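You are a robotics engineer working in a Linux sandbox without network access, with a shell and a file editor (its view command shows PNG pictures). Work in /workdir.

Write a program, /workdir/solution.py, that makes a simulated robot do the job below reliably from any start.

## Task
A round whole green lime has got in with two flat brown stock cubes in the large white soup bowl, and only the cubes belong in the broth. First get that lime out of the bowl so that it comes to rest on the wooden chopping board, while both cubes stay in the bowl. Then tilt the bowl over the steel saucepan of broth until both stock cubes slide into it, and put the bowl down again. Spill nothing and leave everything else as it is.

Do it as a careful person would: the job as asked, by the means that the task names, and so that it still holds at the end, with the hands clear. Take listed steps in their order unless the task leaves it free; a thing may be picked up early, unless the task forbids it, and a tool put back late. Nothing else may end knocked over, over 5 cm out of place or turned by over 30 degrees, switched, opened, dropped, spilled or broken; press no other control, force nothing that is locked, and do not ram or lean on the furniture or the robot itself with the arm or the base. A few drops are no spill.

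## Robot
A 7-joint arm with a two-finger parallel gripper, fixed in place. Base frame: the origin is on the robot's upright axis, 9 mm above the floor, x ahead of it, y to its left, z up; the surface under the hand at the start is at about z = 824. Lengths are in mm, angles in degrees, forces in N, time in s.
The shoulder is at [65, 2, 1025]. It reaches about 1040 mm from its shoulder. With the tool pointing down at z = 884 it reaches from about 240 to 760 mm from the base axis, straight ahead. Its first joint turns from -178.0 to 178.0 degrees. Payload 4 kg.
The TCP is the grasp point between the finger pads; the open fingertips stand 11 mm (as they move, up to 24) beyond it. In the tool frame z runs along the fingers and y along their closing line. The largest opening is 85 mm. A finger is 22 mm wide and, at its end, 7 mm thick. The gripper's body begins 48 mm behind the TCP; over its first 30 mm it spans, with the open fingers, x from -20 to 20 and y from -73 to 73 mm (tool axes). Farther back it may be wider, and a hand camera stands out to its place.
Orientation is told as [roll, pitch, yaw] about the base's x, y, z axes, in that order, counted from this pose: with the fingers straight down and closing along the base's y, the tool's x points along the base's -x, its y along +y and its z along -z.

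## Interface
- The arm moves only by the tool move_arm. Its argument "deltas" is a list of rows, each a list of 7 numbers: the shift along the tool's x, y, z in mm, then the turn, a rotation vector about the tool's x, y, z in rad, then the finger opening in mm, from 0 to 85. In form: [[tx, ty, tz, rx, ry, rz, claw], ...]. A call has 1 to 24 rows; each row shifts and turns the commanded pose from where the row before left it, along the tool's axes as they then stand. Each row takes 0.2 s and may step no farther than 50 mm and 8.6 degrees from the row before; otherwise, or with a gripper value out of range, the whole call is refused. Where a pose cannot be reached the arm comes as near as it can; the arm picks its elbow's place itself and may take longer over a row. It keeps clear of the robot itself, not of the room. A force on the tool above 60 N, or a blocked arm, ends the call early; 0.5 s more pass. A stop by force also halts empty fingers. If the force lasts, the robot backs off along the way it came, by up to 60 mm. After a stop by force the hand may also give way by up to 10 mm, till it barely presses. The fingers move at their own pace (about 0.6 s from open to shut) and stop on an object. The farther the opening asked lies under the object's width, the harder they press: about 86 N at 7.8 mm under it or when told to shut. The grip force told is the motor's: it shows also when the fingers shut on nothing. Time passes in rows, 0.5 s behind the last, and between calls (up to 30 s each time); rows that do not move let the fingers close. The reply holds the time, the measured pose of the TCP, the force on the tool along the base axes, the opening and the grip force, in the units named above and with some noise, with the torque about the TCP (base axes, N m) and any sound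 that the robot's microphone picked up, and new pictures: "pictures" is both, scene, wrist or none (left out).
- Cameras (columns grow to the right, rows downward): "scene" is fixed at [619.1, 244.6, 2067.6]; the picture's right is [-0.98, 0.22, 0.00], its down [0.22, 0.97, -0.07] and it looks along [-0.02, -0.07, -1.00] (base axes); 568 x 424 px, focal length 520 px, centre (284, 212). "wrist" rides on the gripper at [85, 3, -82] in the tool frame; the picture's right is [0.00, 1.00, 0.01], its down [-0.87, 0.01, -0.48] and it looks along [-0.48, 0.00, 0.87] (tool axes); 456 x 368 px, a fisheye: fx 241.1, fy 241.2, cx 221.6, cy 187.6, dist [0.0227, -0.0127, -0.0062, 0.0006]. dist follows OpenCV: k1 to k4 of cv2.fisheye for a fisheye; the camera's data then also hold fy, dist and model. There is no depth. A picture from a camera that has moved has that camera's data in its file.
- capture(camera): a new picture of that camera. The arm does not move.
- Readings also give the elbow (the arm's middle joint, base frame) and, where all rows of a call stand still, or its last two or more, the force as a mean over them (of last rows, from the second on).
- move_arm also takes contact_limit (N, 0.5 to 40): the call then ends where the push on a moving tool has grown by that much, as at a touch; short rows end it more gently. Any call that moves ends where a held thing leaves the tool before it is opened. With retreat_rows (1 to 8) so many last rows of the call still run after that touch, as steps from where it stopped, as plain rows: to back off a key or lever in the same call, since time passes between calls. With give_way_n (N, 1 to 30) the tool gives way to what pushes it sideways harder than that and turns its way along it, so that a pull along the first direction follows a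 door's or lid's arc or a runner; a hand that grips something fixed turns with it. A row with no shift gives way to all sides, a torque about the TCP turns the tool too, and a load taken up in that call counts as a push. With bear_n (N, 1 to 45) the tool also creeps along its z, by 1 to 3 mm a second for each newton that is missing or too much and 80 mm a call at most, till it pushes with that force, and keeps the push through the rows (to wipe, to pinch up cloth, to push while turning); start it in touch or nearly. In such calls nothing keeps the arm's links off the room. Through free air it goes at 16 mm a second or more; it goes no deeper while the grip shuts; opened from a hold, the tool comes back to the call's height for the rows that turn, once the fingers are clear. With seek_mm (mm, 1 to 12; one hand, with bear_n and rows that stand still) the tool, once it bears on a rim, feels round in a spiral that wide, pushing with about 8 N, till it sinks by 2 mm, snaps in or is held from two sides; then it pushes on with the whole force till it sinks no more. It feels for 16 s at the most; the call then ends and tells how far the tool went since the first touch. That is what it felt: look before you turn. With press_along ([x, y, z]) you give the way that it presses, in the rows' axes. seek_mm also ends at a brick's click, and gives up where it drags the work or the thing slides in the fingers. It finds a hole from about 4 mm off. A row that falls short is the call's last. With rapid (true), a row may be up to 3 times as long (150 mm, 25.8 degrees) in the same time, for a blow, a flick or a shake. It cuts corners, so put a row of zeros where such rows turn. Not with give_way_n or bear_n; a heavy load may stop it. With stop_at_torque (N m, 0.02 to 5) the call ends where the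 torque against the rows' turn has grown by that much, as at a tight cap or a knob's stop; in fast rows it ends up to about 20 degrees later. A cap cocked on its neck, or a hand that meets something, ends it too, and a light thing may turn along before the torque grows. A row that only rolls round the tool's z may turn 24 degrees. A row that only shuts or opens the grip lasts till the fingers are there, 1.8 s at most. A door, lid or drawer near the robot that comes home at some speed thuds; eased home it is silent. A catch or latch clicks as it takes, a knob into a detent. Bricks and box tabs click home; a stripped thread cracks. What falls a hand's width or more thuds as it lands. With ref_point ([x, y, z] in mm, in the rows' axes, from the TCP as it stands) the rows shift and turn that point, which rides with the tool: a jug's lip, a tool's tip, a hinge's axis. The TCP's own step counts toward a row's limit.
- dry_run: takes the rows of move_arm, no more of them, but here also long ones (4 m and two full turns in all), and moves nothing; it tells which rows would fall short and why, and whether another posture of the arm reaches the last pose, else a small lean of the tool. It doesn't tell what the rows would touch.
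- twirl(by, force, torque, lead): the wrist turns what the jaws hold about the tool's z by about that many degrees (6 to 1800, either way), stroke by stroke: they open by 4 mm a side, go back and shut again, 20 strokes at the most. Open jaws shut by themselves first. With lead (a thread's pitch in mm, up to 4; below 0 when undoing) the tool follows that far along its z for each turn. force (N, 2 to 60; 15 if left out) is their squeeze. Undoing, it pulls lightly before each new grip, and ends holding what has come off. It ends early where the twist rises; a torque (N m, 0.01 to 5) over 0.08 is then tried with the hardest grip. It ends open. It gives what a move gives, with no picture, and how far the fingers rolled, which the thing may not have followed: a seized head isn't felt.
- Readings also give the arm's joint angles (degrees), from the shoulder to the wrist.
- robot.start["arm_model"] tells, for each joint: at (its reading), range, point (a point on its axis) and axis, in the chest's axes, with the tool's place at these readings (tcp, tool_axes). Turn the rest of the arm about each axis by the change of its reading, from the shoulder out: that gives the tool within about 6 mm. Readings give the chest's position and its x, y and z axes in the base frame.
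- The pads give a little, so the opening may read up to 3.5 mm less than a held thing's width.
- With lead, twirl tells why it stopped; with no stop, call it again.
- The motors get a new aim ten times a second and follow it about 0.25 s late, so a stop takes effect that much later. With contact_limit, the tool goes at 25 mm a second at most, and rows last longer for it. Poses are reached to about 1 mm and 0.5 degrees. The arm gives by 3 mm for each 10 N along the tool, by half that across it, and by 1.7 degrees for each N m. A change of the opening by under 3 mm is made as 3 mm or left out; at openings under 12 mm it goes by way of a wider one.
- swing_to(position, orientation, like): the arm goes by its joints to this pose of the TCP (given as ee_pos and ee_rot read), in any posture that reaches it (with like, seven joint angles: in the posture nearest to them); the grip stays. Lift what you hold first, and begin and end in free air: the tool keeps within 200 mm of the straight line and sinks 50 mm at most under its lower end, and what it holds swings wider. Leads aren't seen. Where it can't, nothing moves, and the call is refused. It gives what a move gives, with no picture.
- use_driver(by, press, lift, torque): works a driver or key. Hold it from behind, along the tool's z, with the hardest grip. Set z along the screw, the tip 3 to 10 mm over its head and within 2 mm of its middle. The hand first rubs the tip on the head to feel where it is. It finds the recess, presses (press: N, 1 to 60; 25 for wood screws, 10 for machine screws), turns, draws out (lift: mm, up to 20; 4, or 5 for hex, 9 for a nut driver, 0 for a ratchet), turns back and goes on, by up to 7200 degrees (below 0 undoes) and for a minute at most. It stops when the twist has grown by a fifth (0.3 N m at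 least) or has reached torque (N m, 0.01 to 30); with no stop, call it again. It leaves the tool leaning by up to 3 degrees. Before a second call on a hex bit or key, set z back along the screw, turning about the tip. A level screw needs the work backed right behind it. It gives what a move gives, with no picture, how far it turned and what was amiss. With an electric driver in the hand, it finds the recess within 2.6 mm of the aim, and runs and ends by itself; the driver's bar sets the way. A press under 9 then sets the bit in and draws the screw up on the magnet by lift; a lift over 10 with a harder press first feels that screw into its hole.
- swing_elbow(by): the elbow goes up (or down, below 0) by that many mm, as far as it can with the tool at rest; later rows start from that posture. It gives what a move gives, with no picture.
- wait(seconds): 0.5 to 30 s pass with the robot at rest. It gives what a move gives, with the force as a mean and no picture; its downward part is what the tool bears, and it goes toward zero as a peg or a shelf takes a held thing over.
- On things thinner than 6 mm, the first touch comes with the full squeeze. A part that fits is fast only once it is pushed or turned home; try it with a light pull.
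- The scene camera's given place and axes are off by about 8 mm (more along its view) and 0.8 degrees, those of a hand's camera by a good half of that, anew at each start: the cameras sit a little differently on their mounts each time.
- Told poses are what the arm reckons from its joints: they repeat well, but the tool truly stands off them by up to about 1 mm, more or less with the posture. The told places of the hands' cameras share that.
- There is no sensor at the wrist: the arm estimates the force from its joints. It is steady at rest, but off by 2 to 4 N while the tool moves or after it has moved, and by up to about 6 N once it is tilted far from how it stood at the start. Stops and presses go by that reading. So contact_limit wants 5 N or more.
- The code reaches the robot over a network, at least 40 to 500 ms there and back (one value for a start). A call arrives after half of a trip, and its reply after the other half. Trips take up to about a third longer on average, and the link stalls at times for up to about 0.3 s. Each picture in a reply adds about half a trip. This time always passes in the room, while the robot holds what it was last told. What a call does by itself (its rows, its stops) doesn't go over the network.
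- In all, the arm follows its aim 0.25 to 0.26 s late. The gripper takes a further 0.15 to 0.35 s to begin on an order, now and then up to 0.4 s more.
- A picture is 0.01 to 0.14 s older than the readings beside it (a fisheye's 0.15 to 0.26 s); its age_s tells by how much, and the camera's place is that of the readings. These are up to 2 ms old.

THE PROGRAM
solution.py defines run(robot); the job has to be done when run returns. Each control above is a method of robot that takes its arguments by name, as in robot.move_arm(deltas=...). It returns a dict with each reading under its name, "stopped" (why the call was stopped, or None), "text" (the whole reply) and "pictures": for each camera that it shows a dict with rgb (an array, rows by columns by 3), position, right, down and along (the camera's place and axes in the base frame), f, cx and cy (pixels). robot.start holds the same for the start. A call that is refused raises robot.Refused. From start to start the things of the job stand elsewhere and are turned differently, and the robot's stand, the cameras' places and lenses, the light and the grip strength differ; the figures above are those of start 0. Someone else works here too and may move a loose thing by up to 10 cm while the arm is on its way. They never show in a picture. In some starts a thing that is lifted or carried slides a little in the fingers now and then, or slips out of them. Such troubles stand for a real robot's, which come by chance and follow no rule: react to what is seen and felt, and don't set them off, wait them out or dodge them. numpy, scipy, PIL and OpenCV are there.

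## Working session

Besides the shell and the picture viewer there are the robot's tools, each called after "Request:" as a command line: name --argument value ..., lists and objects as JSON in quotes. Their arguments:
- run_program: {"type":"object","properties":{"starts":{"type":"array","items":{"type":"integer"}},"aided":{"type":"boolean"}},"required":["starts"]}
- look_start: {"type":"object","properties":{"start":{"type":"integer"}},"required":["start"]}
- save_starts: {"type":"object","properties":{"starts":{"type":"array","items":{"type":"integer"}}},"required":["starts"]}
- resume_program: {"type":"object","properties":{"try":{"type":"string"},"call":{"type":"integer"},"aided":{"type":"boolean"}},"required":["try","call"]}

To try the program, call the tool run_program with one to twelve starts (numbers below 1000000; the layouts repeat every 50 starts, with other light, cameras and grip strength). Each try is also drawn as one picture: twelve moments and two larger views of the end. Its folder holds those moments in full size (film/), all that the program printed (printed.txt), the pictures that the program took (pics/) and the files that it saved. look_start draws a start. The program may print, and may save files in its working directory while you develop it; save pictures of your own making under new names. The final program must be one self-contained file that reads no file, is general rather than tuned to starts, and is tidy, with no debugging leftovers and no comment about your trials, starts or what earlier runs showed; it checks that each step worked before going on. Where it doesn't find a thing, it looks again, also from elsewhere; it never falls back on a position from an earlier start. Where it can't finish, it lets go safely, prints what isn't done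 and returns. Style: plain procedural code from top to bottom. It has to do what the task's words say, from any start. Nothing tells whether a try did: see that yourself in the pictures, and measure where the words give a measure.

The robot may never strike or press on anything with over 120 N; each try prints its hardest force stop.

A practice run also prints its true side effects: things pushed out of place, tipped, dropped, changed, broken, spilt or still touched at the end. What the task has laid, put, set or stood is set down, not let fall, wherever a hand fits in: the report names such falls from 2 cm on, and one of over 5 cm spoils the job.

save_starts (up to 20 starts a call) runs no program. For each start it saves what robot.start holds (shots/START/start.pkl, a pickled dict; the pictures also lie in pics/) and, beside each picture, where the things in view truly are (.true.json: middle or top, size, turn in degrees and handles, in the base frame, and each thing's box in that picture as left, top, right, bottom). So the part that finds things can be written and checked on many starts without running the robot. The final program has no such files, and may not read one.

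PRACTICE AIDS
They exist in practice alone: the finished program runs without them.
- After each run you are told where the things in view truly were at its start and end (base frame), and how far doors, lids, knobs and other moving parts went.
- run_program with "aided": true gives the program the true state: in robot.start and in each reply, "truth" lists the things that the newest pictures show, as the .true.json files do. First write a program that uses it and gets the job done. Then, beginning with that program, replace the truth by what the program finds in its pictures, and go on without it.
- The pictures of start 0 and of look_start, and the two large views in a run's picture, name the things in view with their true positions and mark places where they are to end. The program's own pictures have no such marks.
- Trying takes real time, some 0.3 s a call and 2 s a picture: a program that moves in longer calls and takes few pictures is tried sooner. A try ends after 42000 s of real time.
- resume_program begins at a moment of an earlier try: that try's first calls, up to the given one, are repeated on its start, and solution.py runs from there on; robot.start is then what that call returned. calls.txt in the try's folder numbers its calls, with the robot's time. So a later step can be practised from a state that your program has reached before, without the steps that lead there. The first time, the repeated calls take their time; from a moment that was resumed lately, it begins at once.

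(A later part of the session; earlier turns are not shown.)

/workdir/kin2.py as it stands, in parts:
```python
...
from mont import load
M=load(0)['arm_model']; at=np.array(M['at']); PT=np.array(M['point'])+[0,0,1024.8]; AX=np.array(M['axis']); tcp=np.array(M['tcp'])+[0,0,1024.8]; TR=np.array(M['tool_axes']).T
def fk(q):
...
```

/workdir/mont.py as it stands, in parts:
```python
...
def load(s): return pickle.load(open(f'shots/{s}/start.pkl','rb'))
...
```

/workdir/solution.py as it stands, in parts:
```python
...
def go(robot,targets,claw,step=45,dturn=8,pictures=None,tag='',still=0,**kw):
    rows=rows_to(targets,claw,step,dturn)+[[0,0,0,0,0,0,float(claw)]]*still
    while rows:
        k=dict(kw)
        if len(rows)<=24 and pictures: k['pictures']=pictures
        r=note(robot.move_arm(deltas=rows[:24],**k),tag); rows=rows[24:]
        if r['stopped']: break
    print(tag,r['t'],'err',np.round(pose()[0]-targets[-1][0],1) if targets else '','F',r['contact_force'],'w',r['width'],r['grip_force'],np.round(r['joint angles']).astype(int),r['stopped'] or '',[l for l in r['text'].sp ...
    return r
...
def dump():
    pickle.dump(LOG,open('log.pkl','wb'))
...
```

```bash
cd /workdir; cat > p1_vision.py <<'E'
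"""Move the lime from the soup bowl to the board, then pour the stock cubes into the saucepan.

Lengths are in mm and angles in degrees, in the base frame unless said otherwise.
A rim is an array [x, y, z, radius]; a pose is a pair (position, rotation matrix).
"""
import cv2
import numpy as np
from scipy import ndimage
from scipy.optimize import least_squares
from scipy.spatial.transform import Rotation

UP = np.array([0.0, 0.0, 1.0])
TOOL_DOWN = np.diag([-1.0, 1.0, -1.0])

# Rough sizes to search with; the true ones are measured.
BOWL_RADIUS = 70.0
LIME_RADIUS = 23.0

# Proportions, in radii of the bowl's rim.
BOWL_HEIGHT = 0.91
BOWL_PROFILE = np.array([(1.0, 0.0), (0.96, 0.15), (0.92, 0.29), (0.85, 0.43),
                         (0.73, 0.58), (0.57, 0.72), (0.43, 0.83), (0.43, BOWL_HEIGHT)])
BOARD_HEIGHT = 0.30
PAN_RADIUS = 1.29
PAN_HEIGHT = 1.48


class Unfinished(Exception):
    """The job cannot be carried on."""


# ---------------------------------------------------------------- geometry

def norm(v):
    return np.linalg.norm(v, axis=-1)


def heading(angle):
    a = np.radians(angle)
    return np.stack([np.cos(a), np.sin(a), 0 * a], axis=-1)


def angle_of(v):
    return np.degrees(np.arctan2(v[1], v[0]))


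def turn(axis, angle):
    axis = np.asarray(axis, float)
    return Rotation.from_rotvec(axis / norm(axis) * np.radians(angle)).as_matrix()


def turn_between(a, b):
    """Rotation vector from a to b, in a's axes."""
    return Rotation.from_matrix(a.T @ b).as_rotvec()


def at_height(point, z):
    return np.array([point[0], point[1], z], float)


# ---------------------------------------------------------------- cameras

def camera(pic, mount=None):
    """Place and axes (as rows) of a picture's camera, corrected for how it sits on its mount."""
    mount = pic["mount"] if mount is None else mount
    axes = np.array([pic["right"], pic["down"], pic["along"]], float)
    place = np.asarray(pic["position"], float) + mount[:3] @ axes
    return place, Rotation.from_rotvec(mount[3:]).as_matrix() @ axes


def project(pic, points, mount=None):
    place, axes = camera(pic, mount)
    q = (points - place) @ axes.T
    off = np.maximum(np.hypot(q[..., 0], q[..., 1]), 1e-9)
    theta = np.arctan2(off, q[..., 2])
    if "dist" in pic:
        radial = theta * np.polyval([*pic["dist"][::-1], 1.0], np.minimum(theta, 1.5) ** 2)
    else:
        radial = np.tan(np.minimum(theta, 1.5))
    return np.stack([pic["cx"] - 0.5 + pic["f"] * radial * q[..., 0] / off,
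                     pic["cy"] - 0.5 + pic.get("fy", pic["f"]) * radial * q[..., 1] / off], axis=-1)


def colours(pic, points):
    """White-balanced colours at a grid of points, and which of them the picture covers."""
    uv = project(pic, points).astype(np.float32)
    rgb = np.asarray(pic["rgb"], np.float32) * pic["gain"].astype(np.float32)
    rows, columns = rgb.shape[:2]
    inside = (uv >= 1).all(axis=-1) & (uv[..., 0] < columns - 2) & (uv[..., 1] < rows - 2)
    return cv2.remap(rgb, uv, None, cv2.INTER_LINEAR, borderMode=cv2.BORDER_REPLICATE), inside


def level_grid(centre, half, cell):
    steps = np.arange(-half, half + cell / 2, cell)
    x, y = np.meshgrid(steps, steps)
    return np.stack([x, y, 0 * x], axis=-1) + centre[:3]


def ring_grid(centre, radii, count=120):
    spokes = heading(np.arange(count) * 360.0 / count)
    return centre[:3] + spokes[:, None, :] * np.asarray(radii)[None, :, None]


def sight_lines(pic, points):
    """Unit directions to points, in the camera's own axes."""
    place, axes = camera(pic)
    lines = (points - place) @ axes.T
    return lines / norm(lines)[:, None]


def is_green(rgb):
    r, g, b = np.moveaxis(rgb, -1, 0)
    return (g - b > 0.24 * (g + b) + 3) & (g > 0.96 * r)


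def is_brown(rgb):
    r, g, b = np.moveaxis(rgb, -1, 0)
    return (r - b > 0.14 * (r + b) + 3) & (r > 1.12 * g)


# ---------------------------------------------------------------- rims

def disc_mean(image, outer, inner=0.0):
    reach = int(outer) + 1
    distance = np.hypot(*np.mgrid[-reach:reach + 1, -reach:reach + 1])
    kernel = ((distance <= outer) & (distance >= inner)).astype(np.float32)
    return cv2.filter2D(image.astype(np.float32), -1, kernel / kernel.sum(), borderType=cv2.BORDER_CONSTANT)


def ring_score(image, inside, radius, signed):
    """For each centre, how well edges follow a circle; signed ones must be brighter within."""
    image = cv2.GaussianBlur(image, (0, 0), 0.8)
    gy, gx = np.gradient(image)
    slope = (gx + 1j * gy) * inside
    reach = int(radius) + 3
    y, x = np.mgrid[-reach:reach + 1, -reach:reach + 1]
    weight = np.exp(-0.5 * ((np.hypot(x, y) - radius) / 0.9) ** 2)
    order = 1 if signed else 2
    edges = np.exp(1j * order * np.angle(-slope)) * np.abs(slope) / (np.abs(slope) + 3.0)
    kernel = np.exp(1j * order * np.arctan2(y, x)) * weight / weight.sum()
    return sum(cv2.filter2D(part(edges).astype(np.float32), -1, part(kernel).astype(np.float32),
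                            borderType=cv2.BORDER_CONSTANT) for part in (np.real, np.imag))


def paleness(rgb):
    return rgb @ np.array([0.7, 0.7, -0.4], np.float32)


def spot_bowl(pic, around, half, radius, scales=(1.0,), with_lime=False):
    """Score and rim of the best pale circle near a point; its apparent size tells its height."""
    cell = 3.0 if half > 300 else 2.0
    grid = level_grid(around, half, cell)
    rgb, inside = colours(pic, grid)
    place = camera(pic)[0]
    best = (0.0, None)
    for scale in scales:
        size = radius * scale / cell
        score = ring_score(paleness(rgb), inside, size, signed=True)
        if with_lime:
            score *= np.minimum(disc_mean(is_green(rgb) & inside, 0.9 * size) / 0.04, 1.0)
        peak = np.unravel_index(score.argmax(), score.shape)
        if score[peak] > best[0]:
            best = (score[peak], np.append(place + (grid[peak] - place) / scale, radius))
    return best


def spot_pan(pic, around, half, radius, scales=(0.97, 1.0, 1.03)):
    """Score and rim of the best circle with brown broth in it near a point."""
    cell = 2.5
    grid = level_grid(around, half, cell)
    rgb, inside = colours(pic, grid)
    brown = is_brown(rgb) & inside
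    best = (0.0, None)
    for scale in scales:
        size = radius * scale / cell
        score = ring_score(rgb[..., 2].copy(), inside, size, signed=False)
        score *= np.minimum(disc_mean(brown, 0.85 * size) / 0.2, 1.0)
        peak = np.unravel_index(score.argmax(), score.shape)
        if score[peak] > best[0]:
            best = (score[peak], np.append(grid[peak], radius * scale))
    return best


def trace_rim(pic, rim):
    """Points of the bowl's outer edge in the rim's plane, and the rim fitted to them."""
    for band in (6.0, 3.0):
        radii = rim[3] + np.arange(-band, band + 0.05, 0.1)
        grid = ring_grid(rim, radii)
        rgb, inside = colours(pic, grid)
        fall = -ndimage.gaussian_filter1d(paleness(rgb), 6, axis=1, order=1, mode="nearest")
        strong = inside.all(axis=1) & (fall.max(axis=1) > 0.25 * np.median(fall.max(axis=1)))
        points = grid[np.arange(len(grid)), fall.argmax(axis=1)][strong]
        if len(points) < 30:
            return points, rim
        fit = least_squares(lambda c: norm(points[:, :2] - c[:2]) - c[2], rim[[0, 1, 3]],
                            loss="cauchy", f_scale=0.6)
        rim = np.array([fit.x[0], fit.x[1], rim[2], fit.x[2]])
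    return points[np.abs(fit.fun) < 1.5], rim


def fit_rim_and_mount(views, rim):
    """One rim and the hand camera's mount error from (picture, sight lines) pairs; also the misfit."""
    spread = np.array([3.0, 3.0, 4.0, 0.006, 0.006, 0.006])

    def misses(v):
        result = []
        for pic, lines in views:
            place, axes = camera(pic, v[4:10] * spread)
            rays = lines @ axes
            offset = (place + rays * ((v[2] - place[2]) / rays[:, 2:]) - v[:3])[:, :2]
            twice = 2 * np.arctan2(offset[:, 1], offset[:, 0])
            oval = v[10] * np.cos(twice) + v[11] * np.sin(twice)
            blur = v[12] * (place[2] - v[2]) / pic["f"]
            result.append(norm(offset) - v[3] - oval - blur)
        return result

    fit = least_squares(lambda v: np.concatenate([*misses(v), v[4:12], 3 * v[12:]]),
                        np.append(rim, np.zeros(9)))
    misfit = max(np.sqrt(np.mean(miss ** 2)) for miss in misses(fit.x))
    return fit.x[:4], fit.x[4:10] * spread, misfit


# ---------------------------------------------------------------- lime, cubes and board

def lime_outlines(pic, around, half, cell=0.6):
    """Round green patches of a lime's size in a level plane, as (middle, outline), nearest first."""
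    grid = level_grid(around, half, cell)
    rgb, inside = colours(pic, grid)
    green = ndimage.binary_fill_holes(is_green(rgb) & inside).astype(np.uint8)
    brush = cv2.getStructuringElement(cv2.MORPH_ELLIPSE, (int(18 / cell) | 1,) * 2)
    green = cv2.morphologyEx(green, cv2.MORPH_OPEN, brush)
    found = []
    for contour in cv2.findContours(green, cv2.RETR_EXTERNAL, cv2.CHAIN_APPROX_NONE)[0]:
        outline = grid[contour[:, 0, 1], contour[:, 0, 0]]
        middle = outline.mean(axis=0)
        ray = middle - camera(pic)[0]
        area = cv2.contourArea(contour)
        size = cell * np.sqrt(area * abs(ray[2]) / norm(ray) / np.pi) / LIME_RADIUS
        if 0.7 < size < 1.5 and area > 0.85 * cv2.contourArea(cv2.convexHull(contour)):
            found.append((middle, outline[::max(1, len(outline) // 60)]))
    return sorted(found, key=lambda patch: norm(patch[0] - around[:3]))


def fit_lime(views, middle):
    """The spheroid that the sight lines of several views graze."""
    def misses(v):
        axis = turn(heading(v[5] - 90), v[6]) @ heading(v[5])
        squash = np.eye(3) + (1 / v[4] - 1) * np.outer(axis, axis)
        result = []
        for pic, lines in views:
            place, axes = camera(pic)
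            rays = lines @ axes @ squash
            result.append(norm(np.cross(rays, (v[:3] - place) @ squash)) / norm(rays) - v[3])
        return np.concatenate(result)

    fits = [least_squares(lambda v: np.append(misses(v), [40 * (v[4] - 1.18), v[6] / 30]),
                          [*middle, LIME_RADIUS, 1.18, yaw, 0.0], loss="soft_l1", f_scale=0.5,
                          x_scale=[1, 1, 1, 1, 0.05, 10, 10]) for yaw in (0.0, 60.0, 120.0)]
    v = min(fits, key=lambda fit: fit.cost).x
    return {"middle": v[:3], "radius": v[3], "yaw": v[5], "slope": v[6],
            "misfit": np.percentile(np.abs(misses(v)), 75)}

E
cat > t1.py <<'E'
from p1_vision import *; from vl import *; from mont import load; import json,time
np.set_printoptions(precision=1,suppress=True,linewidth=200)
def prep(p,m=None,g=None): return dict(p,mount=np.zeros(6) if m is None else m,gain=np.ones(3) if g is None else g)
if __name__=='__main__':
  print([r['text'][-400:] for t,r in log('005') if 'short' in r['text'] or 'reach' in r['text']][:1])
  for s in range(20):
    d=load(s); T={t['name']:t for t in json.load(open(f'shots/{s}/pics/000_wrist.true.json'))['things']+json.load(open(f'shots/{s}/pics/000_scene.true.json'))['things']}
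    b=T['soup bowl']; tb=np.array([*b['centre'][:2],b['foot_top_z'][1]]); rad=sum(b['size'][:2])/4
    sp=T['saucepan']; pr=sp['size'][1]/2; pc=np.array(sp['centre'])-heading(sp['yaw'])*(sp['size'][0]/2-pr); pc[2]=sp['foot_top_z'][1]
    o=[];t0=time.time()
    for c in ('scene','wrist'):
        p=prep(d['pictures'][c]); a=np.array(d['ee_pos'])-[0,0,310]
        sc,rim=spot_bowl(p,a,600,70,np.arange(.8,1.25,.03),True)
        o+=['%.2f'%sc,rim[:3]-tb]
        rgb,_=colours(p,ring_grid(rim,rim[3]*np.arange(.75,.95,.02))); w=np.median(rgb.reshape(-1,3),0); p['gain']=w.mean()/w
        sc,rim=spot_pan(p,at_height(tb,tb[2]+rad*(PAN_HEIGHT-BOWL_HEIGHT)),650,rad*PAN_RADIUS)
        o+=['pan %.2f'%sc,rim-[*pc,pr] if rim is not None else None]
    print(s,*o)
  for run,tags,tb,tl in (('003',['v0','v1','v2','v3'],[427,139,931,71.5],[427,117,905]),('002',['cap','a','c','tilt25'][:3],[424,44,887,69],[422,22,860])):
    L={}
    for t,r in log(run): L.setdefault(t,r)
    m=np.zeros(6); views=[]; lv=[]
    for t in tags:
        p=prep(L[t]['pictures']['wrist'],m)
        sc,rim=spot_bowl(p,np.array(tb[:3]),200,70,np.arange(.9,1.11,.025)); pts,rim=trace_rim(p,rim); print(t,sc,rim,len(pts))
        views.append((p,sight_lines(p,pts)))
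        lv.append((p,sight_lines(p,lime_outlines(p,rim[:3]-[0,0,27],70)[0][1])))
    rim,m[:],mis=fit_rim_and_mount(views,rim); print(rim-tb,m[:3],np.degrees(m[3:]),mis)
    l=fit_lime(lv,rim[:3]-[0,0,27]); print(l,l['middle']-tl)
E
python3 t1.py
```

```text
["6.5\njoint angles: [-21.4, 50.7, -59.1, 43.2, -2.5, 117.6, 69.2]\nelbow: [357.0, -125.0, 1296.2]\nout of reach, approached as far as the arm can: row 12 (row 12: joint 6 at its end (1 is at the shoulder); short by 4.0 mm and 3.0 degrees)\njoints allow a turn about the tool's z of: [250.0, -110.0]\nchest position: [-0.1, 0.0, 1025.0]\nchest axes: [[1.0, 0.0, -0.0001], [0.0, 1.0, 0.0], [0.0001, 0.0, 1.0]]"]
0 0.82 [-15.7  15.    2.7] pan 0.79 [-16.7  12.   -0.7  -2. ] 0.81 [ 4.7 -7.4 -5.2] pan 0.42 [-6.7 -8.  -0.7 -4.7]
1 0.76 [12.7 -4.6 -3.3] pan 0.79 [19.6 -5.4 -0.7 -2. ] 0.78 [1.3 0.3 5.8] pan 0.26 [  14.6 -257.9   -0.7   -2. ]
2 0.79 [ 2.  -4.9 35.7] pan 0.79 [ -3.3 -19.2  -1.1  -2.2] 0.78 [11.9 -1.3 -4.6] pan 0.24 [ -20.8 -294.2   -1.1   -4.9]
3 0.82 [-7.2 -2.4 70. ] pan 0.74 [  9.8 -17.4  -1.   -4.9] 0.85 [  4.  -10.3  18.3] pan 0.71 [  2.3 -14.9  -1.   -2.1]
4 0.80 [12.7 17.5 73.9] pan 0.79 [ 3.4  9.6 -0.2  1. ] 0.82 [-4.6 -5.2 18. ] pan 0.72 [-1.6 -2.9 -0.2  1. ]
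5 0.79 [-3.9 13.  21.9] pan 0.77 [-4.6  4.   0.2  0.8] 0.84 [-1.8  8.5  3.1] pan 0.60 [-9.6  4.   0.2 -4.5]
6 0.79 [-7.  -2.8 38.9] pan 0.30 [  67.9 -242.6   -0.2    0.5] 0.81 [ 5.5  3.4 26.9] pan 0.79 [ 5.4 -5.1 -0.2  0.5]
7 0.83 [-11.8   3.7  66.4] pan 0.78 [-5.6 -3.4 -0.8 -4.8] 0.59 [-13.7  13.7  18.3] pan 0.59 [-10.6  -0.9  -0.8  -4.8]
8 0.79 [16.7 16.4 35.6] pan 0.78 [ 7.8  3.5 -0.4  0.3] 0.79 [-14.5   4.7  16.6] pan 0.44 [-14.7  -1.5  -0.4  -5. ]
9 0.82 [11.3 10.4 32. ] pan 0.79 [ 1.2  0.7 -0.7 -5.2] 0.83 [ 2.1 -3.1  4.8] pan 0.36 [-6.3 -6.8 -0.7 -5.2]
10 0.74 [ 13.4 -12.6  39.5] pan 0.81 [  8.4 -13.7  -0.2   0.7] 0.78 [-15.1  -2.4  20.4] pan 0.74 [-9.1  1.3 -0.2  0.7]
11 0.78 [18.3 13.4 33.7] pan 0.86 [ 5.7  5.9 -0.2  0.7] 0.78 [-6.3 -1.8  2.1] pan 0.24 [-14.3  -1.6  -0.2  -4.7]
12 0.82 [14.7 -5.4 60.3] pan 0.84 [  1.9 -13.4  -0.5   0.8] 0.85 [ -7.8 -14.2  17.2] pan 0.65 [-13.1 -18.4  -0.5  -4.7]
13 0.70 [-20.   25.1  25.9] pan 0.71 [-17.4   7.4   0.   -4.8] 0.82 [ 0.5 -9.6  8.8] pan 0.64 [ -9.9 -17.6   0.   -4.8]
14 0.81 [-9.7  2.1 37.8] pan 0.80 [-2.7 -5.7 -0.5  0.8] 0.85 [  0.4 -15.7  17.2] pan 0.59 [ 4.8 -0.7 -0.5 -1.9]
15 0.74 [-19.3  10.9  65.8] pan 0.77 [-13.8   9.8  -0.7  -4.8] 0.79 [ -2.4 -11.7  28.1] pan 0.53 [ 1.2 -5.2 -0.7  0.8]
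16 0.76 [ 0.3  4.5 35.2] pan 0.79 [-2.4 -5.7 -1.1 -2.2] 0.80 [ 5.3 -9.8  6.1] pan 0.48 [ -4.9 -20.7  -1.1  -4.9]
17 0.81 [-1.5 22.7 58.6] pan 0.87 [-21.8   5.4  -0.1   1. ] 0.80 [-0.2 -5.6  7.6] pan 0.29 [ -9.3 -14.6  -0.1  -4.4]
18 0.78 [33.  11.9 37.6] pan 0.54 [22.3  8.  -0.2 -1.8] 0.77 [-1.5 -7.7  7.5] pan 0.27 [ -32.7 -307.    -0.2   -4.5]
19 0.77 [-4.8 16.5  0.3] pan 0.79 [-6.9 22.6  0.3 -2. ] 0.63 [ 6.4  3.2 16. ] pan 0.66 [-1.9 15.1  0.3 -4.7]
v0 0.860754 [427.  141.1 948.   69.1] 120
v1 0.8261943 [424.7 142.3 940.5  68.7] 120
v2 0.7650926 [427.6 136.9 940.5  69.3] 104
v3 0.8254924 [427.  140.4 938.1  69.4] 120
[ 0.7  0.3 -1.3  0.2] [-0.3 -2.5  2.5] [ 0.  -0.2 -0.5] 0.26970738193774263
{'middle': array([427.6, 118.4, 901.2]), 'radius': np.float64(24.264478942079183), 'yaw': np.float64(441.0844627797995), 'slope': np.float64(-196.33570602352975), 'misfit': np.float64(0.5861613151129816)} [ 0.6  1.4 -3.8]
cap 0.82124674 [421.2  39.7 887.   68.6] 120
a 0.79981863 [423.   39.1 881.1  68.7] 120
c 0.8365737 [419.7  43.8 883.3  68.9] 120
[-0.4  0.1 -1.9 -2.6] [-2.3 -0.5 -0.1] [-0.6 -0.7 -0.5] 0.6076153492254062
{'middle': array([422.9,  24.9, 858.4]), 'radius': np.float64(20.968087673051222), 'yaw': np.float64(77.1673160494178), 'slope': np.float64(-5.02367474202641), 'misfit': np.float64(1.0059004049027287)} [ 0.9  2.9 -1.6]
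```

```bash
cd /workdir; cat >> p1_vision.py <<'E'

def count_cubes(pic, rim):
    """Number of cubes in the standing bowl, by the brown area."""
    grid = level_grid(rim[:3] - 0.65 * rim[3] * UP, rim[3], 1.0)
    rgb, inside = colours(pic, grid)
    brown = is_brown(rgb) & inside & (norm(grid[..., :2] - rim[:2]) < 0.75 * rim[3])
    return int(np.ceil(ndimage.binary_opening(brown, iterations=2).sum() / (0.115 * rim[3] ** 2) - 0.25))


def bare_wood(pic, around, half):
    """A level grid of points and each one's distance from the nearest that is not bare board."""
    cell = 2.0
    grid = level_grid(around, half, cell)
    rgb, inside = colours(pic, grid)
    rgb = cv2.GaussianBlur(rgb, (0, 0), 1.0) + 1.0
    labels, count = ndimage.label(ndimage.binary_opening(is_brown(rgb) & inside, iterations=3))
    if count == 0:
        return grid, np.zeros(inside.shape)
    board = labels == 1 + np.argmax(ndimage.sum(rgb[..., 2], labels, range(1, count + 1)))
    tint = np.log(np.stack([rgb[..., 0] / rgb[..., 1], rgb[..., 1] / rgb[..., 2], rgb[..., 1]], axis=-1))
    alike = (np.abs(tint - np.median(tint[board], axis=0)) < [0.12, 0.2, 0.6]).all(axis=-1)
    taken = ndimage.binary_opening(~(alike & ndimage.binary_dilation(board, iterations=2)))
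    return grid, cell * ndimage.distance_transform_edt(np.pad(~taken, 1))[1:-1, 1:-1]


def lies_on_board(pic, lime, board_z):
    foot = lime["middle"] - lime["radius"] * UP
    grid, room = bare_wood(pic, at_height(foot, board_z), 200)
    around = np.abs(norm(grid[..., :2] - foot[:2]) - 1.6 * lime["radius"]) < 4
    return abs(foot[2] - board_z) < 9 and np.mean(room[around] > 0) > 0.6

E
cat > p2_motion.py <<'E'

# ---------------------------------------------------------------- the arm

def begin(robot):
    """Everything that the steps share."""
    start = robot.start
    model = start["arm_model"]
    job = SimpleNamespace(robot=robot, reading=start, claw=OPEN, holding=None, pictures={},
                          mount=np.zeros(6), gains={"scene": np.ones(3), "wrist": np.ones(3)})
    job.shoulder = np.add(start["chest position"], np.dot(model["point"][1], start["chest axes"]))
    job.hand_length = norm(np.subtract(model["tcp"], model["point"][5]))
    keep_pictures(job, start)
    job.early = list(job.pictures.values())
    position, rotation = tool_pose(job)
    job.camera_offset = (job.pictures["wrist"]["position"] - position) @ rotation
    return job


def keep_pictures(job, reply):
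    """Pictures share their camera's mount and gain arrays, so later corrections reach them too."""
    for name, pic in (reply.get("pictures") or {}).items():
        mount = job.mount if name == "wrist" else np.zeros(6)
        job.pictures[name] = dict(pic, mount=mount, gain=job.gains[name])


def capture(job, name):
    keep_pictures(job, job.robot.capture(camera=name))
    return job.pictures[name]


def tool_pose(job):
    rotation = Rotation.from_euler("xyz", job.reading["ee_rot"], degrees=True).as_matrix()
    return np.array(job.reading["ee_pos"], float), rotation @ TOOL_DOWN


def bearing(job, point):
    return angle_of(point[:3] - job.shoulder)


def within_reach(job, pose):
    return norm(pose[0] - job.hand_length * pose[1][:, 2] - job.shoulder) < WRIST_REACH


def tip_length(opening):
    """How far the fingertips stand beyond the TCP."""
    return np.interp(opening, [0, 30, 45, 60, 72, 85], [24, 23.5, 22, 19, 16, 11])


def move(job, poses, step=40.0, spin=8.0, claw=None, rest=0, pictures=None, **options):
    """Go through the poses at so many mm and degrees a row; tells whether the last one was reached."""
    if claw is not None:
        job.claw = float(np.clip(claw, 0.0, OPEN))
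    position, rotation = tool_pose(job)
    rows = []
    for target, attitude in poses:
        shift, twist = target - position, turn_between(rotation, attitude)
        count = int(np.ceil(max(norm(shift) / step, np.degrees(norm(twist)) / spin, 1)))
        for _ in range(count):
            rows.append([*(shift @ rotation / count).tolist(), *(twist / count).tolist(), job.claw])
            rotation = rotation @ Rotation.from_rotvec(twist / count).as_matrix()
        position = target
    rows += [[0.0] * 6 + [job.claw]] * max(rest, 1 if pictures else 0)
    for first in range(0, len(rows), 24):
        shown = {"pictures": pictures} if pictures and first + 24 >= len(rows) else {}
        job.reading = job.robot.move_arm(deltas=rows[first:first + 24], **shown, **options)
        keep_pictures(job, job.reading)
        if job.reading["stopped"] or "out of reach" in job.reading["text"]:
            if pictures and not shown:
                capture(job, pictures)
            return False
    now = tool_pose(job)
    return norm(now[0] - position) < 6 and np.degrees(norm(turn_between(now[1], rotation))) < 3


def travel(job, pose, **options):
    """Go to a pose by a way that stays as high as its higher end."""
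    position, rotation = tool_pose(job)
    way = [pose]
    if norm(pose[0][:2] - position[:2]) > 100:
        if pose[0][2] > position[2] + 20:
            corner = (at_height(position, pose[0][2]), rotation)
        else:
            corner = (at_height(pose[0], position[2]), pose[1])
        if within_reach(job, corner):
            way.insert(0, corner)
    return move(job, way, **options)


def back_off(job, distance, **options):
    position, rotation = tool_pose(job)
    return move(job, [(position - distance * rotation[:, 2], rotation)], step=15, **options)


def lower_to_touch(job, pose, early):
    """Lower the held thing until it touches, from `early` above the pose on; tells whether it did."""
    for limit in (5, 7, 9):
        move(job, [(pose[0] - 15 * UP, pose[1])], step=2.5, contact_limit=limit)
        if not job.reading["stopped"] or not still_held(job):
            return False
        if tool_pose(job)[0][2] < pose[0][2] + early:
            return True
    return False


def still_held(job):
    return job.reading["grip_force"] > 2.0 and job.reading["width"] > 1.5


def view_pose(job, target, height, yaw=0.0, roll=0.0, aside=0.0):
    """Tool pose with the hand camera over a target, leaning back as far as the reach demands."""
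    out = bearing(job, target)
    upright = turn(UP, out - 90 + yaw) @ TOOL_DOWN
    eye = height * (UP + 0.2 * upright[:, 0]) + aside * upright[:, 1]
    for lean in range(0, 50, 5):
        back = turn(heading(out + 90), -lean)
        rotation = back @ upright @ turn([1, 0, 0], roll)
        pose = (target[:3] + back @ eye - rotation @ job.camera_offset, rotation)
        if within_reach(job, pose):
            break
    return pose


def look_at(job, target, height, **view):
    travel(job, view_pose(job, target, height, **view), pictures="wrist",
           claw=None if job.holding else OPEN)
    return job.pictures["wrist"]


def swing_over(job, target, height):
    """Like look_at, but by the joints and into the working posture, with the elbow up."""
    position, rotation = view_pose(job, target, height)
    orientation = Rotation.from_matrix(rotation @ TOOL_DOWN).as_euler("xyz", degrees=True)
    try:
        job.reading = job.robot.swing_to(position=position.tolist(), orientation=orientation.tolist(),
                                         like=[float(bearing(job, target)), 10, 0, 70, 0, 100, 90])
    except job.robot.Refused:
        return look_at(job, target, height)
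    move(job, [], pictures="wrist")
    return job.pictures["wrist"]

E
cat > p3_steps.py <<'E'

# ---------------------------------------------------------------- finding the bowl and the pan

def search_bowl(job):
    """Rough rim of the bowl with the lime in it; its white also sets the cameras' colour balance."""
    below = tool_pose(job)[0] - 310 * UP
    out = bearing(job, below)
    for side in (None, 0, 45, -45):
        if side is not None:
            swing_over(job, at_height(job.shoulder + 380 * heading(out + side), below[2]), 380)
            capture(job, "scene")
        found = {}
        for name, pic in job.pictures.items():
            score, rim = spot_bowl(pic, below, 600, BOWL_RADIUS, np.arange(0.8, 1.25, 0.03), with_lime=True)
            if score > 0.5:
                found[name] = rim
                balance_white(pic, rim)
        if found:
            return found.get("wrist", found.get("scene"))
    raise Unfinished("no white bowl with a lime in it is to be seen")


def balance_white(pic, rim):
    rgb, inside = colours(pic, ring_grid(rim, rim[3] * np.linspace(0.75, 0.95, 10)))
    usable = inside & ((rgb / pic["gain"]).max(axis=-1) < 250)
    if usable.sum() > 100:
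        white = np.median(rgb[usable], axis=0)
        pic["gain"] *= white.mean() / white


def measure_bowl(job):
    """Measure the bowl's rim, and with it the hand camera's mount, from four views."""
    rim = search_bowl(job)
    job.early.append(swing_over(job, rim, 340))
    job.early.append(capture(job, "scene"))
    for _ in range(4):
        views = []
        for height, view in ((340, {}), (200, dict(yaw=-80, roll=-22, aside=-50)),
                             (200, dict(yaw=-80, roll=22, aside=50)), (165, {})):
            pic = look_at(job, rim, height, **view)
            score, seen = spot_bowl(pic, rim, 220, rim[3], np.arange(0.85, 1.16, 0.025), with_lime=True)
            if score < 0.45:
                break
            edge, rim = trace_rim(pic, seen)
            if len(edge) < 50:
                break
            views.append((pic, sight_lines(pic, edge)))
        else:
            fitted, mount, misfit = fit_rim_and_mount(views, rim)
            if misfit < 0.9 and abs(fitted[3] / BOWL_RADIUS - 1) < 0.15:
                job.bowl, job.mount[:] = fitted, mount
                job.counter_z = fitted[2] - BOWL_HEIGHT * fitted[3]
                job.board_z = job.counter_z + BOARD_HEIGHT * fitted[3]
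                balance_white(pic, fitted)
                return
    raise Unfinished("the bowl could not be measured")


def locate_bowl(job):
    """Look down on the standing bowl and update its place; gives the picture."""
    height = 175
    for _ in range(6):
        pic = look_at(job, job.bowl, height)
        score, seen = spot_bowl(pic, job.bowl, height + 40, job.bowl[3])
        if score < 0.45:
            height = 330
            continue
        seen = trace_rim(pic, seen)[1]
        moved = norm(seen[:2] - job.bowl[:2])
        job.bowl[:2] = seen[:2]
        if moved < 20 and height == 175:
            return pic
        height = 175
    raise Unfinished("the bowl is not to be seen standing on the counter")


def measure_pan(job):
    """Find the saucepan and measure its rim from two views."""
    radius = PAN_RADIUS * job.bowl[3]
    level = at_height(job.bowl, job.counter_z + PAN_HEIGHT * job.bowl[3])
    for side in (None, 35, 0, -35):
        if side is None:
            pictures = [capture(job, "scene"), *job.early]
        else:
            ahead = at_height(job.shoulder + 560 * heading(bearing(job, level) + side), level[2])
            pictures = [look_at(job, ahead, 330), capture(job, "scene")]
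        sightings = (spot_pan(pic, level, 700, radius) for pic in pictures)
        rim = next((rim for score, rim in sightings if score > 0.45), None)
        if rim is None:
            continue
        eyes, rims = [], []
        for aside in (-90, 50):
            pic = look_at(job, rim, 250, aside=aside)
            score, seen = spot_pan(pic, rim, 240, radius)
            if score > 0.45:
                rim = seen
                eyes.append(camera(pic)[0])
                rims.append(seen)
        if len(rims) == 2:
            rays = [(seen[:3] - eye) / (seen[2] - eye[2]) for seen, eye in zip(rims, eyes)]
            apart, closing = rims[0][:3] - rims[1][:3], rays[1] - rays[0]
            rise = apart @ closing / (closing @ closing)
            if abs(rise) < 20 and norm(apart - rise * closing) < 8:
                job.pan = np.append(rim[:3] + max(rise, 0.0) * rays[1], radius)
                return
    raise Unfinished("the saucepan is not to be seen")


# ---------------------------------------------------------------- the lime

def was_there_before(job, middle):
    """Whether a green thing outside the bowl is one of those that lay there from the start."""
    if norm(middle[:2] - job.bowl[:2]) < 0.7 * job.bowl[3]:
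        return False
    return any(norm(patch[0] - middle) < 32 for pic in job.early for patch in lime_outlines(pic, middle, 70, 1.5))


def sight_lime(job, pic, around, half):
    """Middle and outline of our lime in a picture, or None."""
    patches = lime_outlines(pic, around, half, 0.6 if half < 200 else 2.0)
    return next((patch for patch in patches if not was_there_before(job, patch[0])), None)


def search_lime(job, near):
    near = at_height(near, job.board_z + 12)
    for shift in (0, 200, -200):
        pic = look_at(job, near + shift * heading(bearing(job, near) + 90), 360)
        patch = sight_lime(job, pic, near, 450) or sight_lime(job, capture(job, "scene"), near, 600)
        if patch:
            return patch[0]
    raise Unfinished("the lime is not to be seen")


def measure_lime(job, near):
    """Place, size and axis of the lime from two views that agree."""
    for _ in range(5):
        views = []
        for aside in (-55, 55):
            pic = look_at(job, near, 195, aside=aside)
            patch = sight_lime(job, pic, near, 130)
            if patch is None:
                near = search_lime(job, near)
                break
            near = patch[0]
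            views.append((pic, sight_lines(pic, patch[1])))
        else:
            lime = fit_lime(views, near)
            if lime["misfit"] < 1.2 and 12 < lime["middle"][2] - job.counter_z < 75:
                return lime
    raise Unfinished("the lime could not be measured")


def room_at_bowl(job, pose, opening, within):
    """Least gap between the bowl's wall and the hand on its way along its axis to a pose."""
    outer, tip = opening / 2 + 7, tip_length(opening)
    corners = np.array([(sx * x, sy * y, z - back) for sx in (-1, 1) for sy in (-1, 1) for back in (0, 15, 30, 45)
                        for x, y, z in ((11, outer, tip), (11, outer + 8, tip - 35), (20, 70, -48))])
    points = pose[0] + corners @ pose[1].T - job.bowl[:3]
    wall = job.bowl[3] * np.interp(-points[:, 2] / job.bowl[3], BOWL_PROFILE[:, 1], BOWL_PROFILE[:, 0])
    off_axis = norm(points[:, :2])
    return np.maximum(wall - 4 - off_axis if within else off_axis - wall - 6, points[:, 2]).min()


def plan_lime_grasp(job, lime):
    """Tool pose and width for a grip across the lime's waist, or as near to that as the bowl allows."""
    to_bowl = job.bowl[:2] - lime["middle"][:2]
    within = norm(to_bowl) < 0.7 * job.bowl[3]
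    easy = bearing(job, lime["middle"]) - 120
    choices = []
    for skew, penalty in ((0, 0), (12, 1.5), (-12, 1.5), (25, 5), (-25, 5), (90, 6)):
        yaw = easy + (lime["yaw"] + skew - easy + 90) % 180 - 90
        width = 2 * lime["radius"] * norm(heading(skew) * [1.0, 1.22, 0.0])
        for lean in (0, 8, 15) if within else (0, -10, -20, -30):
            rotation = turn(heading(angle_of(to_bowl) + 90), lean) @ turn(UP, yaw) @ TOOL_DOWN
            pose = (lime["middle"] - (tip_length(width) - LIME_DEPTH) * rotation[:, 2], rotation)
            room = min(room_at_bowl(job, pose, width + LIME_MARGIN, within), 4.0)
            choices.append((room - penalty - 0.05 * abs(lean), pose, width))
    return max(choices, key=lambda choice: choice[0])[1:]


def pick_lime(job, lime):
    """Grip the lime and lift it clear of the bowl's rim; tells whether it is held."""
    (position, rotation), width = plan_lime_grasp(job, lime)
    above = (position - 75 * rotation[:, 2], rotation)
    if not travel(job, above, claw=width + LIME_MARGIN, pictures="wrist"):
        return False
    patch = sight_lime(job, job.pictures["wrist"], lime["middle"], 130)
    if patch is None or norm(patch[0] - lime["middle"]) > 6:
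        return False
    move(job, [(position, rotation)], step=5, contact_limit=6)
    if norm(tool_pose(job)[0] - position) < 6:
        for under in (5, 8, 11):
            move(job, [], claw=width - under, rest=2)
            if job.reading["grip_force"] > 14:
                break
    if not still_held(job) or abs(job.reading["width"] - width) > 8:
        move(job, [], claw=width + LIME_MARGIN, rest=1)
        move(job, [above], step=15)
        return False
    job.holding = "lime"
    clear = at_height(above[0], job.bowl[2] + 65)
    return move(job, [(position - 30 * rotation[:, 2], rotation), (clear, rotation)], step=15) and still_held(job)


def free_spot(job, pic, around, half):
    """The roomiest bare place on the board within reach, and its room."""
    grid, room = bare_wood(pic, at_height(around, job.board_z), half)
    stretch = norm(grid + (job.hand_length + 70) * UP - job.shoulder)
    merit = np.where(stretch < WRIST_REACH + 15, np.minimum(room, 60) - 0.03 * stretch, -np.inf)
    best = np.unravel_index(merit.argmax(), merit.shape)
    return grid[best], room[best]


def find_board(job):
    """A bare place on the chopping board, confirmed from close by."""
    for side in (None, 0, -35, 35):
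        if side is None:
            pictures = job.early
        else:
            ahead = at_height(job.shoulder + 560 * heading(bearing(job, job.bowl) + side), job.board_z)
            pictures = [look_at(job, ahead, 380)]
        spot, room = max((free_spot(job, pic, job.bowl, 560) for pic in pictures), key=lambda found: found[1])
        if room > 20:
            spot, room = free_spot(job, look_at(job, spot, 280), spot, 300)
            if room > LIME_ROOM:
                return spot
    raise Unfinished("no bare place on a chopping board is to be seen")


def place_lime(job, lime, spot):
    """Carry the lime to the board and set it down; gives the place that was last aimed at."""
    stand = lime["radius"] + tip_length(job.reading["width"]) - LIME_DEPTH
    for _ in range(3):
        pic = look_at(job, spot, 210)
        if not still_held(job):
            break
        seen, room = free_spot(job, pic, spot, 200)
        if room < LIME_ROOM:
            spot = free_spot(job, look_at(job, spot, 340), spot, 400)[0]
            continue
        spot = seen
        rotation = turn(UP, bearing(job, spot) - 90) @ TOOL_DOWN
        move(job, [(spot + (stand + 45) * UP, rotation), (spot + (stand + 12) * UP, rotation)], step=15)
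        if not still_held(job):
            break
        if lower_to_touch(job, (spot + stand * UP, rotation), early=8):
            release_lime(job)
            break
        back_off(job, 50)
    if job.holding and still_held(job):
        raise Unfinished("the lime could not be set down on the board")
    job.holding = None
    return spot


def release_lime(job):
    """Ease off the push, then open in two steps, so that the lime settles between the fingers."""
    width = job.reading["width"]
    position, rotation = tool_pose(job)
    move(job, [], claw=width + 6, rest=4)
    move(job, [], claw=width + 16, rest=3)
    job.holding = None
    move(job, [(position + 55 * UP, rotation)], step=12)


def move_lime_to_board(job):
    spot = find_board(job)
    near = job.bowl[:3] - 0.4 * job.bowl[3] * UP
    for _ in range(8):
        lime = measure_lime(job, near)
        near = lime["middle"]
        if lies_on_board(job.pictures["wrist"], lime, job.board_z):
            return
        if norm(near[:2] - job.bowl[:2]) < 220:
            locate_bowl(job)
        if pick_lime(job, lime):
            spot = place_lime(job, lime, spot)
            near = at_height(tool_pose(job)[0], job.board_z + lime["radius"])
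        elif job.holding and still_held(job):
            raise Unfinished("the arm was stopped while lifting the lime")
        job.holding = None
    raise Unfinished("the lime did not come to rest on the board")


# ---------------------------------------------------------------- the bowl
# The bowl's own frame lies in the middle of its rim, with z up and x away from the gripped side.

def rim_grip(radius):
    """The tool's pose in the bowl's frame, with the fingers along the wall."""
    rotation = turn([0, 1, 0], -WALL_LEAN) @ turn(UP, -90) @ TOOL_DOWN
    return np.array([-radius - 1.0, 0.0, 0.0]) + (RIM_DEPTH - tip_length(0)) * rotation[:, 2], rotation


def tool_for(job, centre, attitude):
    return centre + attitude @ job.grip[0], attitude @ job.grip[1]


def bowl_pose(job):
    position, rotation = tool_pose(job)
    attitude = rotation @ job.grip[1].T
    return position - attitude @ job.grip[0], attitude


def bowl_shell(radius):
    spokes = heading(np.arange(0.0, 360.0, 10.0))
    return np.concatenate([radius * (r * spokes - depth * UP) for r, depth in BOWL_PROFILE])


def pick_bowl(job):
    """Grip the near side of the rim and lift the bowl a little; tells whether it is held."""
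    job.grip = rim_grip(job.bowl[3])
    job.stand = (job.bowl[:3].copy(), turn(UP, bearing(job, job.bowl)))
    position, rotation = tool_for(job, *job.stand)
    above = (position - 60 * rotation[:, 2], rotation)
    if not travel(job, above, claw=RIM_OPENING, pictures="wrist"):
        return False
    seen = spot_bowl(job.pictures["wrist"], job.bowl, 200, job.bowl[3])[1]
    if seen is None or norm(seen[:2] - job.bowl[:2]) > 8:
        return False
    if move(job, [(position, rotation)], step=5, contact_limit=6):
        move(job, [], claw=0, rest=2, pictures="wrist")
    if not still_held(job) or job.reading["width"] > 18:
        move(job, [], claw=RIM_OPENING, rest=1)
        move(job, [above], step=15)
        return False
    job.holding, job.wall = "bowl", job.reading["width"]
    move(job, [(position + 25 * UP, rotation)], step=6, rest=2, pictures="wrist")
    return still_held(job)


def pouring_pose(job, tilt):
    """The bowl's pose at a tilt, with its lip over the pan and bowl and hand just clear of the rim.

    The bowl tips sideways and swings round a little, which keeps the wrist within reach.
    """
    pan, radius = job.pan[:3], job.bowl[3]
    out = bearing(job, pan)
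    yaw = out - np.interp(tilt, [0, 60, 120], [0, 15, 28])
    flow = heading(yaw + LIP_SIDE)
    attitude = turn(np.cross(UP, flow), tilt) @ turn(UP, yaw)
    lip = pan + np.interp(tilt, [0, 50, 100, 125], [45, -28, -28, -10]) * flow - 8 * heading(out)
    centre = lip - radius * attitude @ heading(LIP_SIDE)
    position, rotation = tool_for(job, centre, attitude)
    lowest = (centre + bowl_shell(radius) @ attitude.T)[:, 2].min()
    wrist = position[2] - job.hand_length * rotation[2, 2]
    return centre + max(pan[2] + POUR_GAP - lowest, pan[2] + 50 - wrist) * UP, attitude


def tilt_bowl(job, start, end, spin):
    tilts = np.linspace(start, end, int(np.ceil(abs(end - start) / spin)) + 1)[1:]
    return move(job, [tool_for(job, *pouring_pose(job, tilt)) for tilt in tilts], rest=2, pictures="wrist")


def carry_to_pan(job):
    """Bring the level bowl over the pan, checking on the way that the pan is still there."""
    height = job.pan[2] + 135
    way = [tool_for(job, at_height(job.stand[0], height - 30), job.stand[1])]
    for aside in (100, 30):
        out = bearing(job, job.pan)
        centre = at_height(job.pan, height) - aside * heading(out + 90) - 25 * heading(out)
        if not move(job, way + [tool_for(job, centre, turn(UP, out))], step=25, pictures="both"):
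            return False
        way = []
        score, seen = spot_pan(job.pictures["wrist"], job.pan, 240, job.pan[3])
        if score > 0.35 and norm(seen[:2] - job.pan[:2]) > 8:
            job.pan[:2] = seen[:2]
    return move(job, [tool_for(job, *pouring_pose(job, 0))], step=20)


def pour(job):
    tilt = 0
    for goal, spin in ((60, 4), (102, 2.5)):
        if not tilt_bowl(job, tilt, goal, spin):
            break
        tilt = goal
    if still_held(job):
        tilt_bowl(job, np.degrees(np.arccos(bowl_pose(job)[1][2, 2])), 0, 6)


def put_bowl_down(job):
    """Set the bowl back where it stood and draw the fingers off its rim."""
    centre, attitude = job.stand
    over = at_height(centre, max(bowl_pose(job)[0][2], centre[2] + 30))
    move(job, [tool_for(job, over, attitude), tool_for(job, centre + 30 * UP, attitude)], step=25, pictures="wrist")
    if still_held(job):
        lower_to_touch(job, tool_for(job, centre, attitude), early=20)
    move(job, [], claw=RIM_OPENING, rest=3)
    job.holding = None
    back_off(job, 65)


def pour_cubes(job):
    for _ in range(6):
        if count_cubes(locate_bowl(job), job.bowl) == 0:
            return
        if pick_bowl(job) and carry_to_pan(job):
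            pour(job)
        if job.holding:
            put_bowl_down(job)
    raise Unfinished("the cubes are still in the bowl")


def run(robot):
    job = begin(robot)
    try:
        measure_bowl(job)
        move_lime_to_board(job)
        measure_pan(job)
        pour_cubes(job)
        look_at(job, job.pan, 220)
    except Unfinished as reason:
        print("Not done:", reason)
E
python3 - <<'E'
s=open('p1_vision.py').read()
s=s.replace('import cv2\n','from types import SimpleNamespace\n\nimport cv2\n')
s=s.replace('''PAN_HEIGHT = 1.48
''','''PAN_HEIGHT = 1.48

OPEN = 85.0
WRIST_REACH = 705.0     # from the shoulder, with the elbow still bent
LIME_DEPTH = 9.0        # fingertips beyond the lime's middle
LIME_MARGIN = 12.0      # opening beyond the lime's width
LIME_ROOM = 30.0        # bare wood needed round the lime's place
WALL_LEAN = 19.5        # of the bowl's wall where it is gripped
RIM_DEPTH = 31.0        # fingertips down the bowl's wall
RIM_OPENING = 34.0
LIP_SIDE = -70.0        # where the cubes leave the bowl, from the side opposite the grip
POUR_GAP = 16.0         # between the bowl and the top of the pan
''')
open('p1_vision.py','w').write(s)
E
cat > dev.py <<'E'


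import pickle as _pk
np.set_printoptions(precision=1,suppress=True,linewidth=200,legacy='1.25')
_LOG=[]; _STACK=['']; _OUT=[]; _J={}
def _fmt(v):
    if isinstance(v,dict): return '<pic>' if 'rgb' in v else '{'+' '.join(k[:3]+'='+_fmt(x) for k,x in v.items())+'}'
    if isinstance(v,(tuple,list)): return '('+' '.join(map(_fmt,v))+')'
    if isinstance(v,np.ndarray): return str(v) if v.size<9 else '..'
    if isinstance(v,(float,np.floating)): return '%.2f'%v
    return str(v) if not isinstance(v,SimpleNamespace) else ''
def _wrap(n):
    f=globals()[n]
    def g(*a,**k):
        _STACK.append(n)
        try: r=f(*a,**k)
        finally: _STACK.pop()
        if n=='begin': _J['j']=r
        _OUT.append('      %s -> %s'%(n,_fmt(r))); return r
    globals()[n]=g
for _n in 'begin search_bowl measure_bowl fit_rim_and_mount locate_bowl spot_bowl spot_pan measure_pan fit_lime measure_lime search_lime pick_lime free_spot find_board place_lime release_lime lower_to_touch lies_on_board count_cubes pick_bowl carry_to_pan pour put_bowl_down check_grip cubes_in_held_bowl fit_held_rim stray_cubes'.split():
    if _n in globals(): _wrap(_n)
class _Spy:
    def __init__(s,r): s.r=r; s.start=r.start; s.Refused=r.Refused; _LOG.append(('start',r.start))
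    def __getattr__(s,n):
        def f(**k):
            r=getattr(s.r,n)(**k); i=len(_LOG); j=_J.get('j')
            r['_state']={a:_pk.loads(_pk.dumps(getattr(j,a))) for a in ('mount','gains','bowl','pan','grip','stand','board_z') if hasattr(j,a)}
            _LOG.append(('%d %s'%(i,_STACK[-1]),r))
            if 'ee_pos' in r:
                extra=[l[:110] for l in r['text'].split('\n') if l.split(':')[0] not in ('t','ee_pos','ee_rot','contact_force','ft_torque','width','grip_force','joint angles','elbow','chest position','chest axes') and 'joints allow' not in l and 'mean' not in l]
                _OUT.append('%d %s t%.0f %s F%s w%.1f g%.0f j%s %s %s'%(i,_STACK[-1],r['t'],np.array(r['ee_pos']),np.round(r['contact_force']).astype(int),r['width'],r['grip_force'],np.round(r['joint angles']).astype(int),'P' if r.get('pictures') else '',extra or ''))
            return r
        return f
_run=run
def run(robot):
    try: _run(_Spy(robot))
    finally:
        _pk.dump(_LOG,open('log.pkl','wb')); open('trace.txt','w').write('\n'.join(_OUT)+'\n')
E
cat > build.sh <<'E'
cat p1_vision.py p2_motion.py p3_steps.py > sol.py
if [ "$1" = final ]; then cp sol.py solution.py; else cat sol.py dev.py $1 > solution.py; fi
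python3 -c "import solution"
E
sh build.sh
```

```text
(no output)
```

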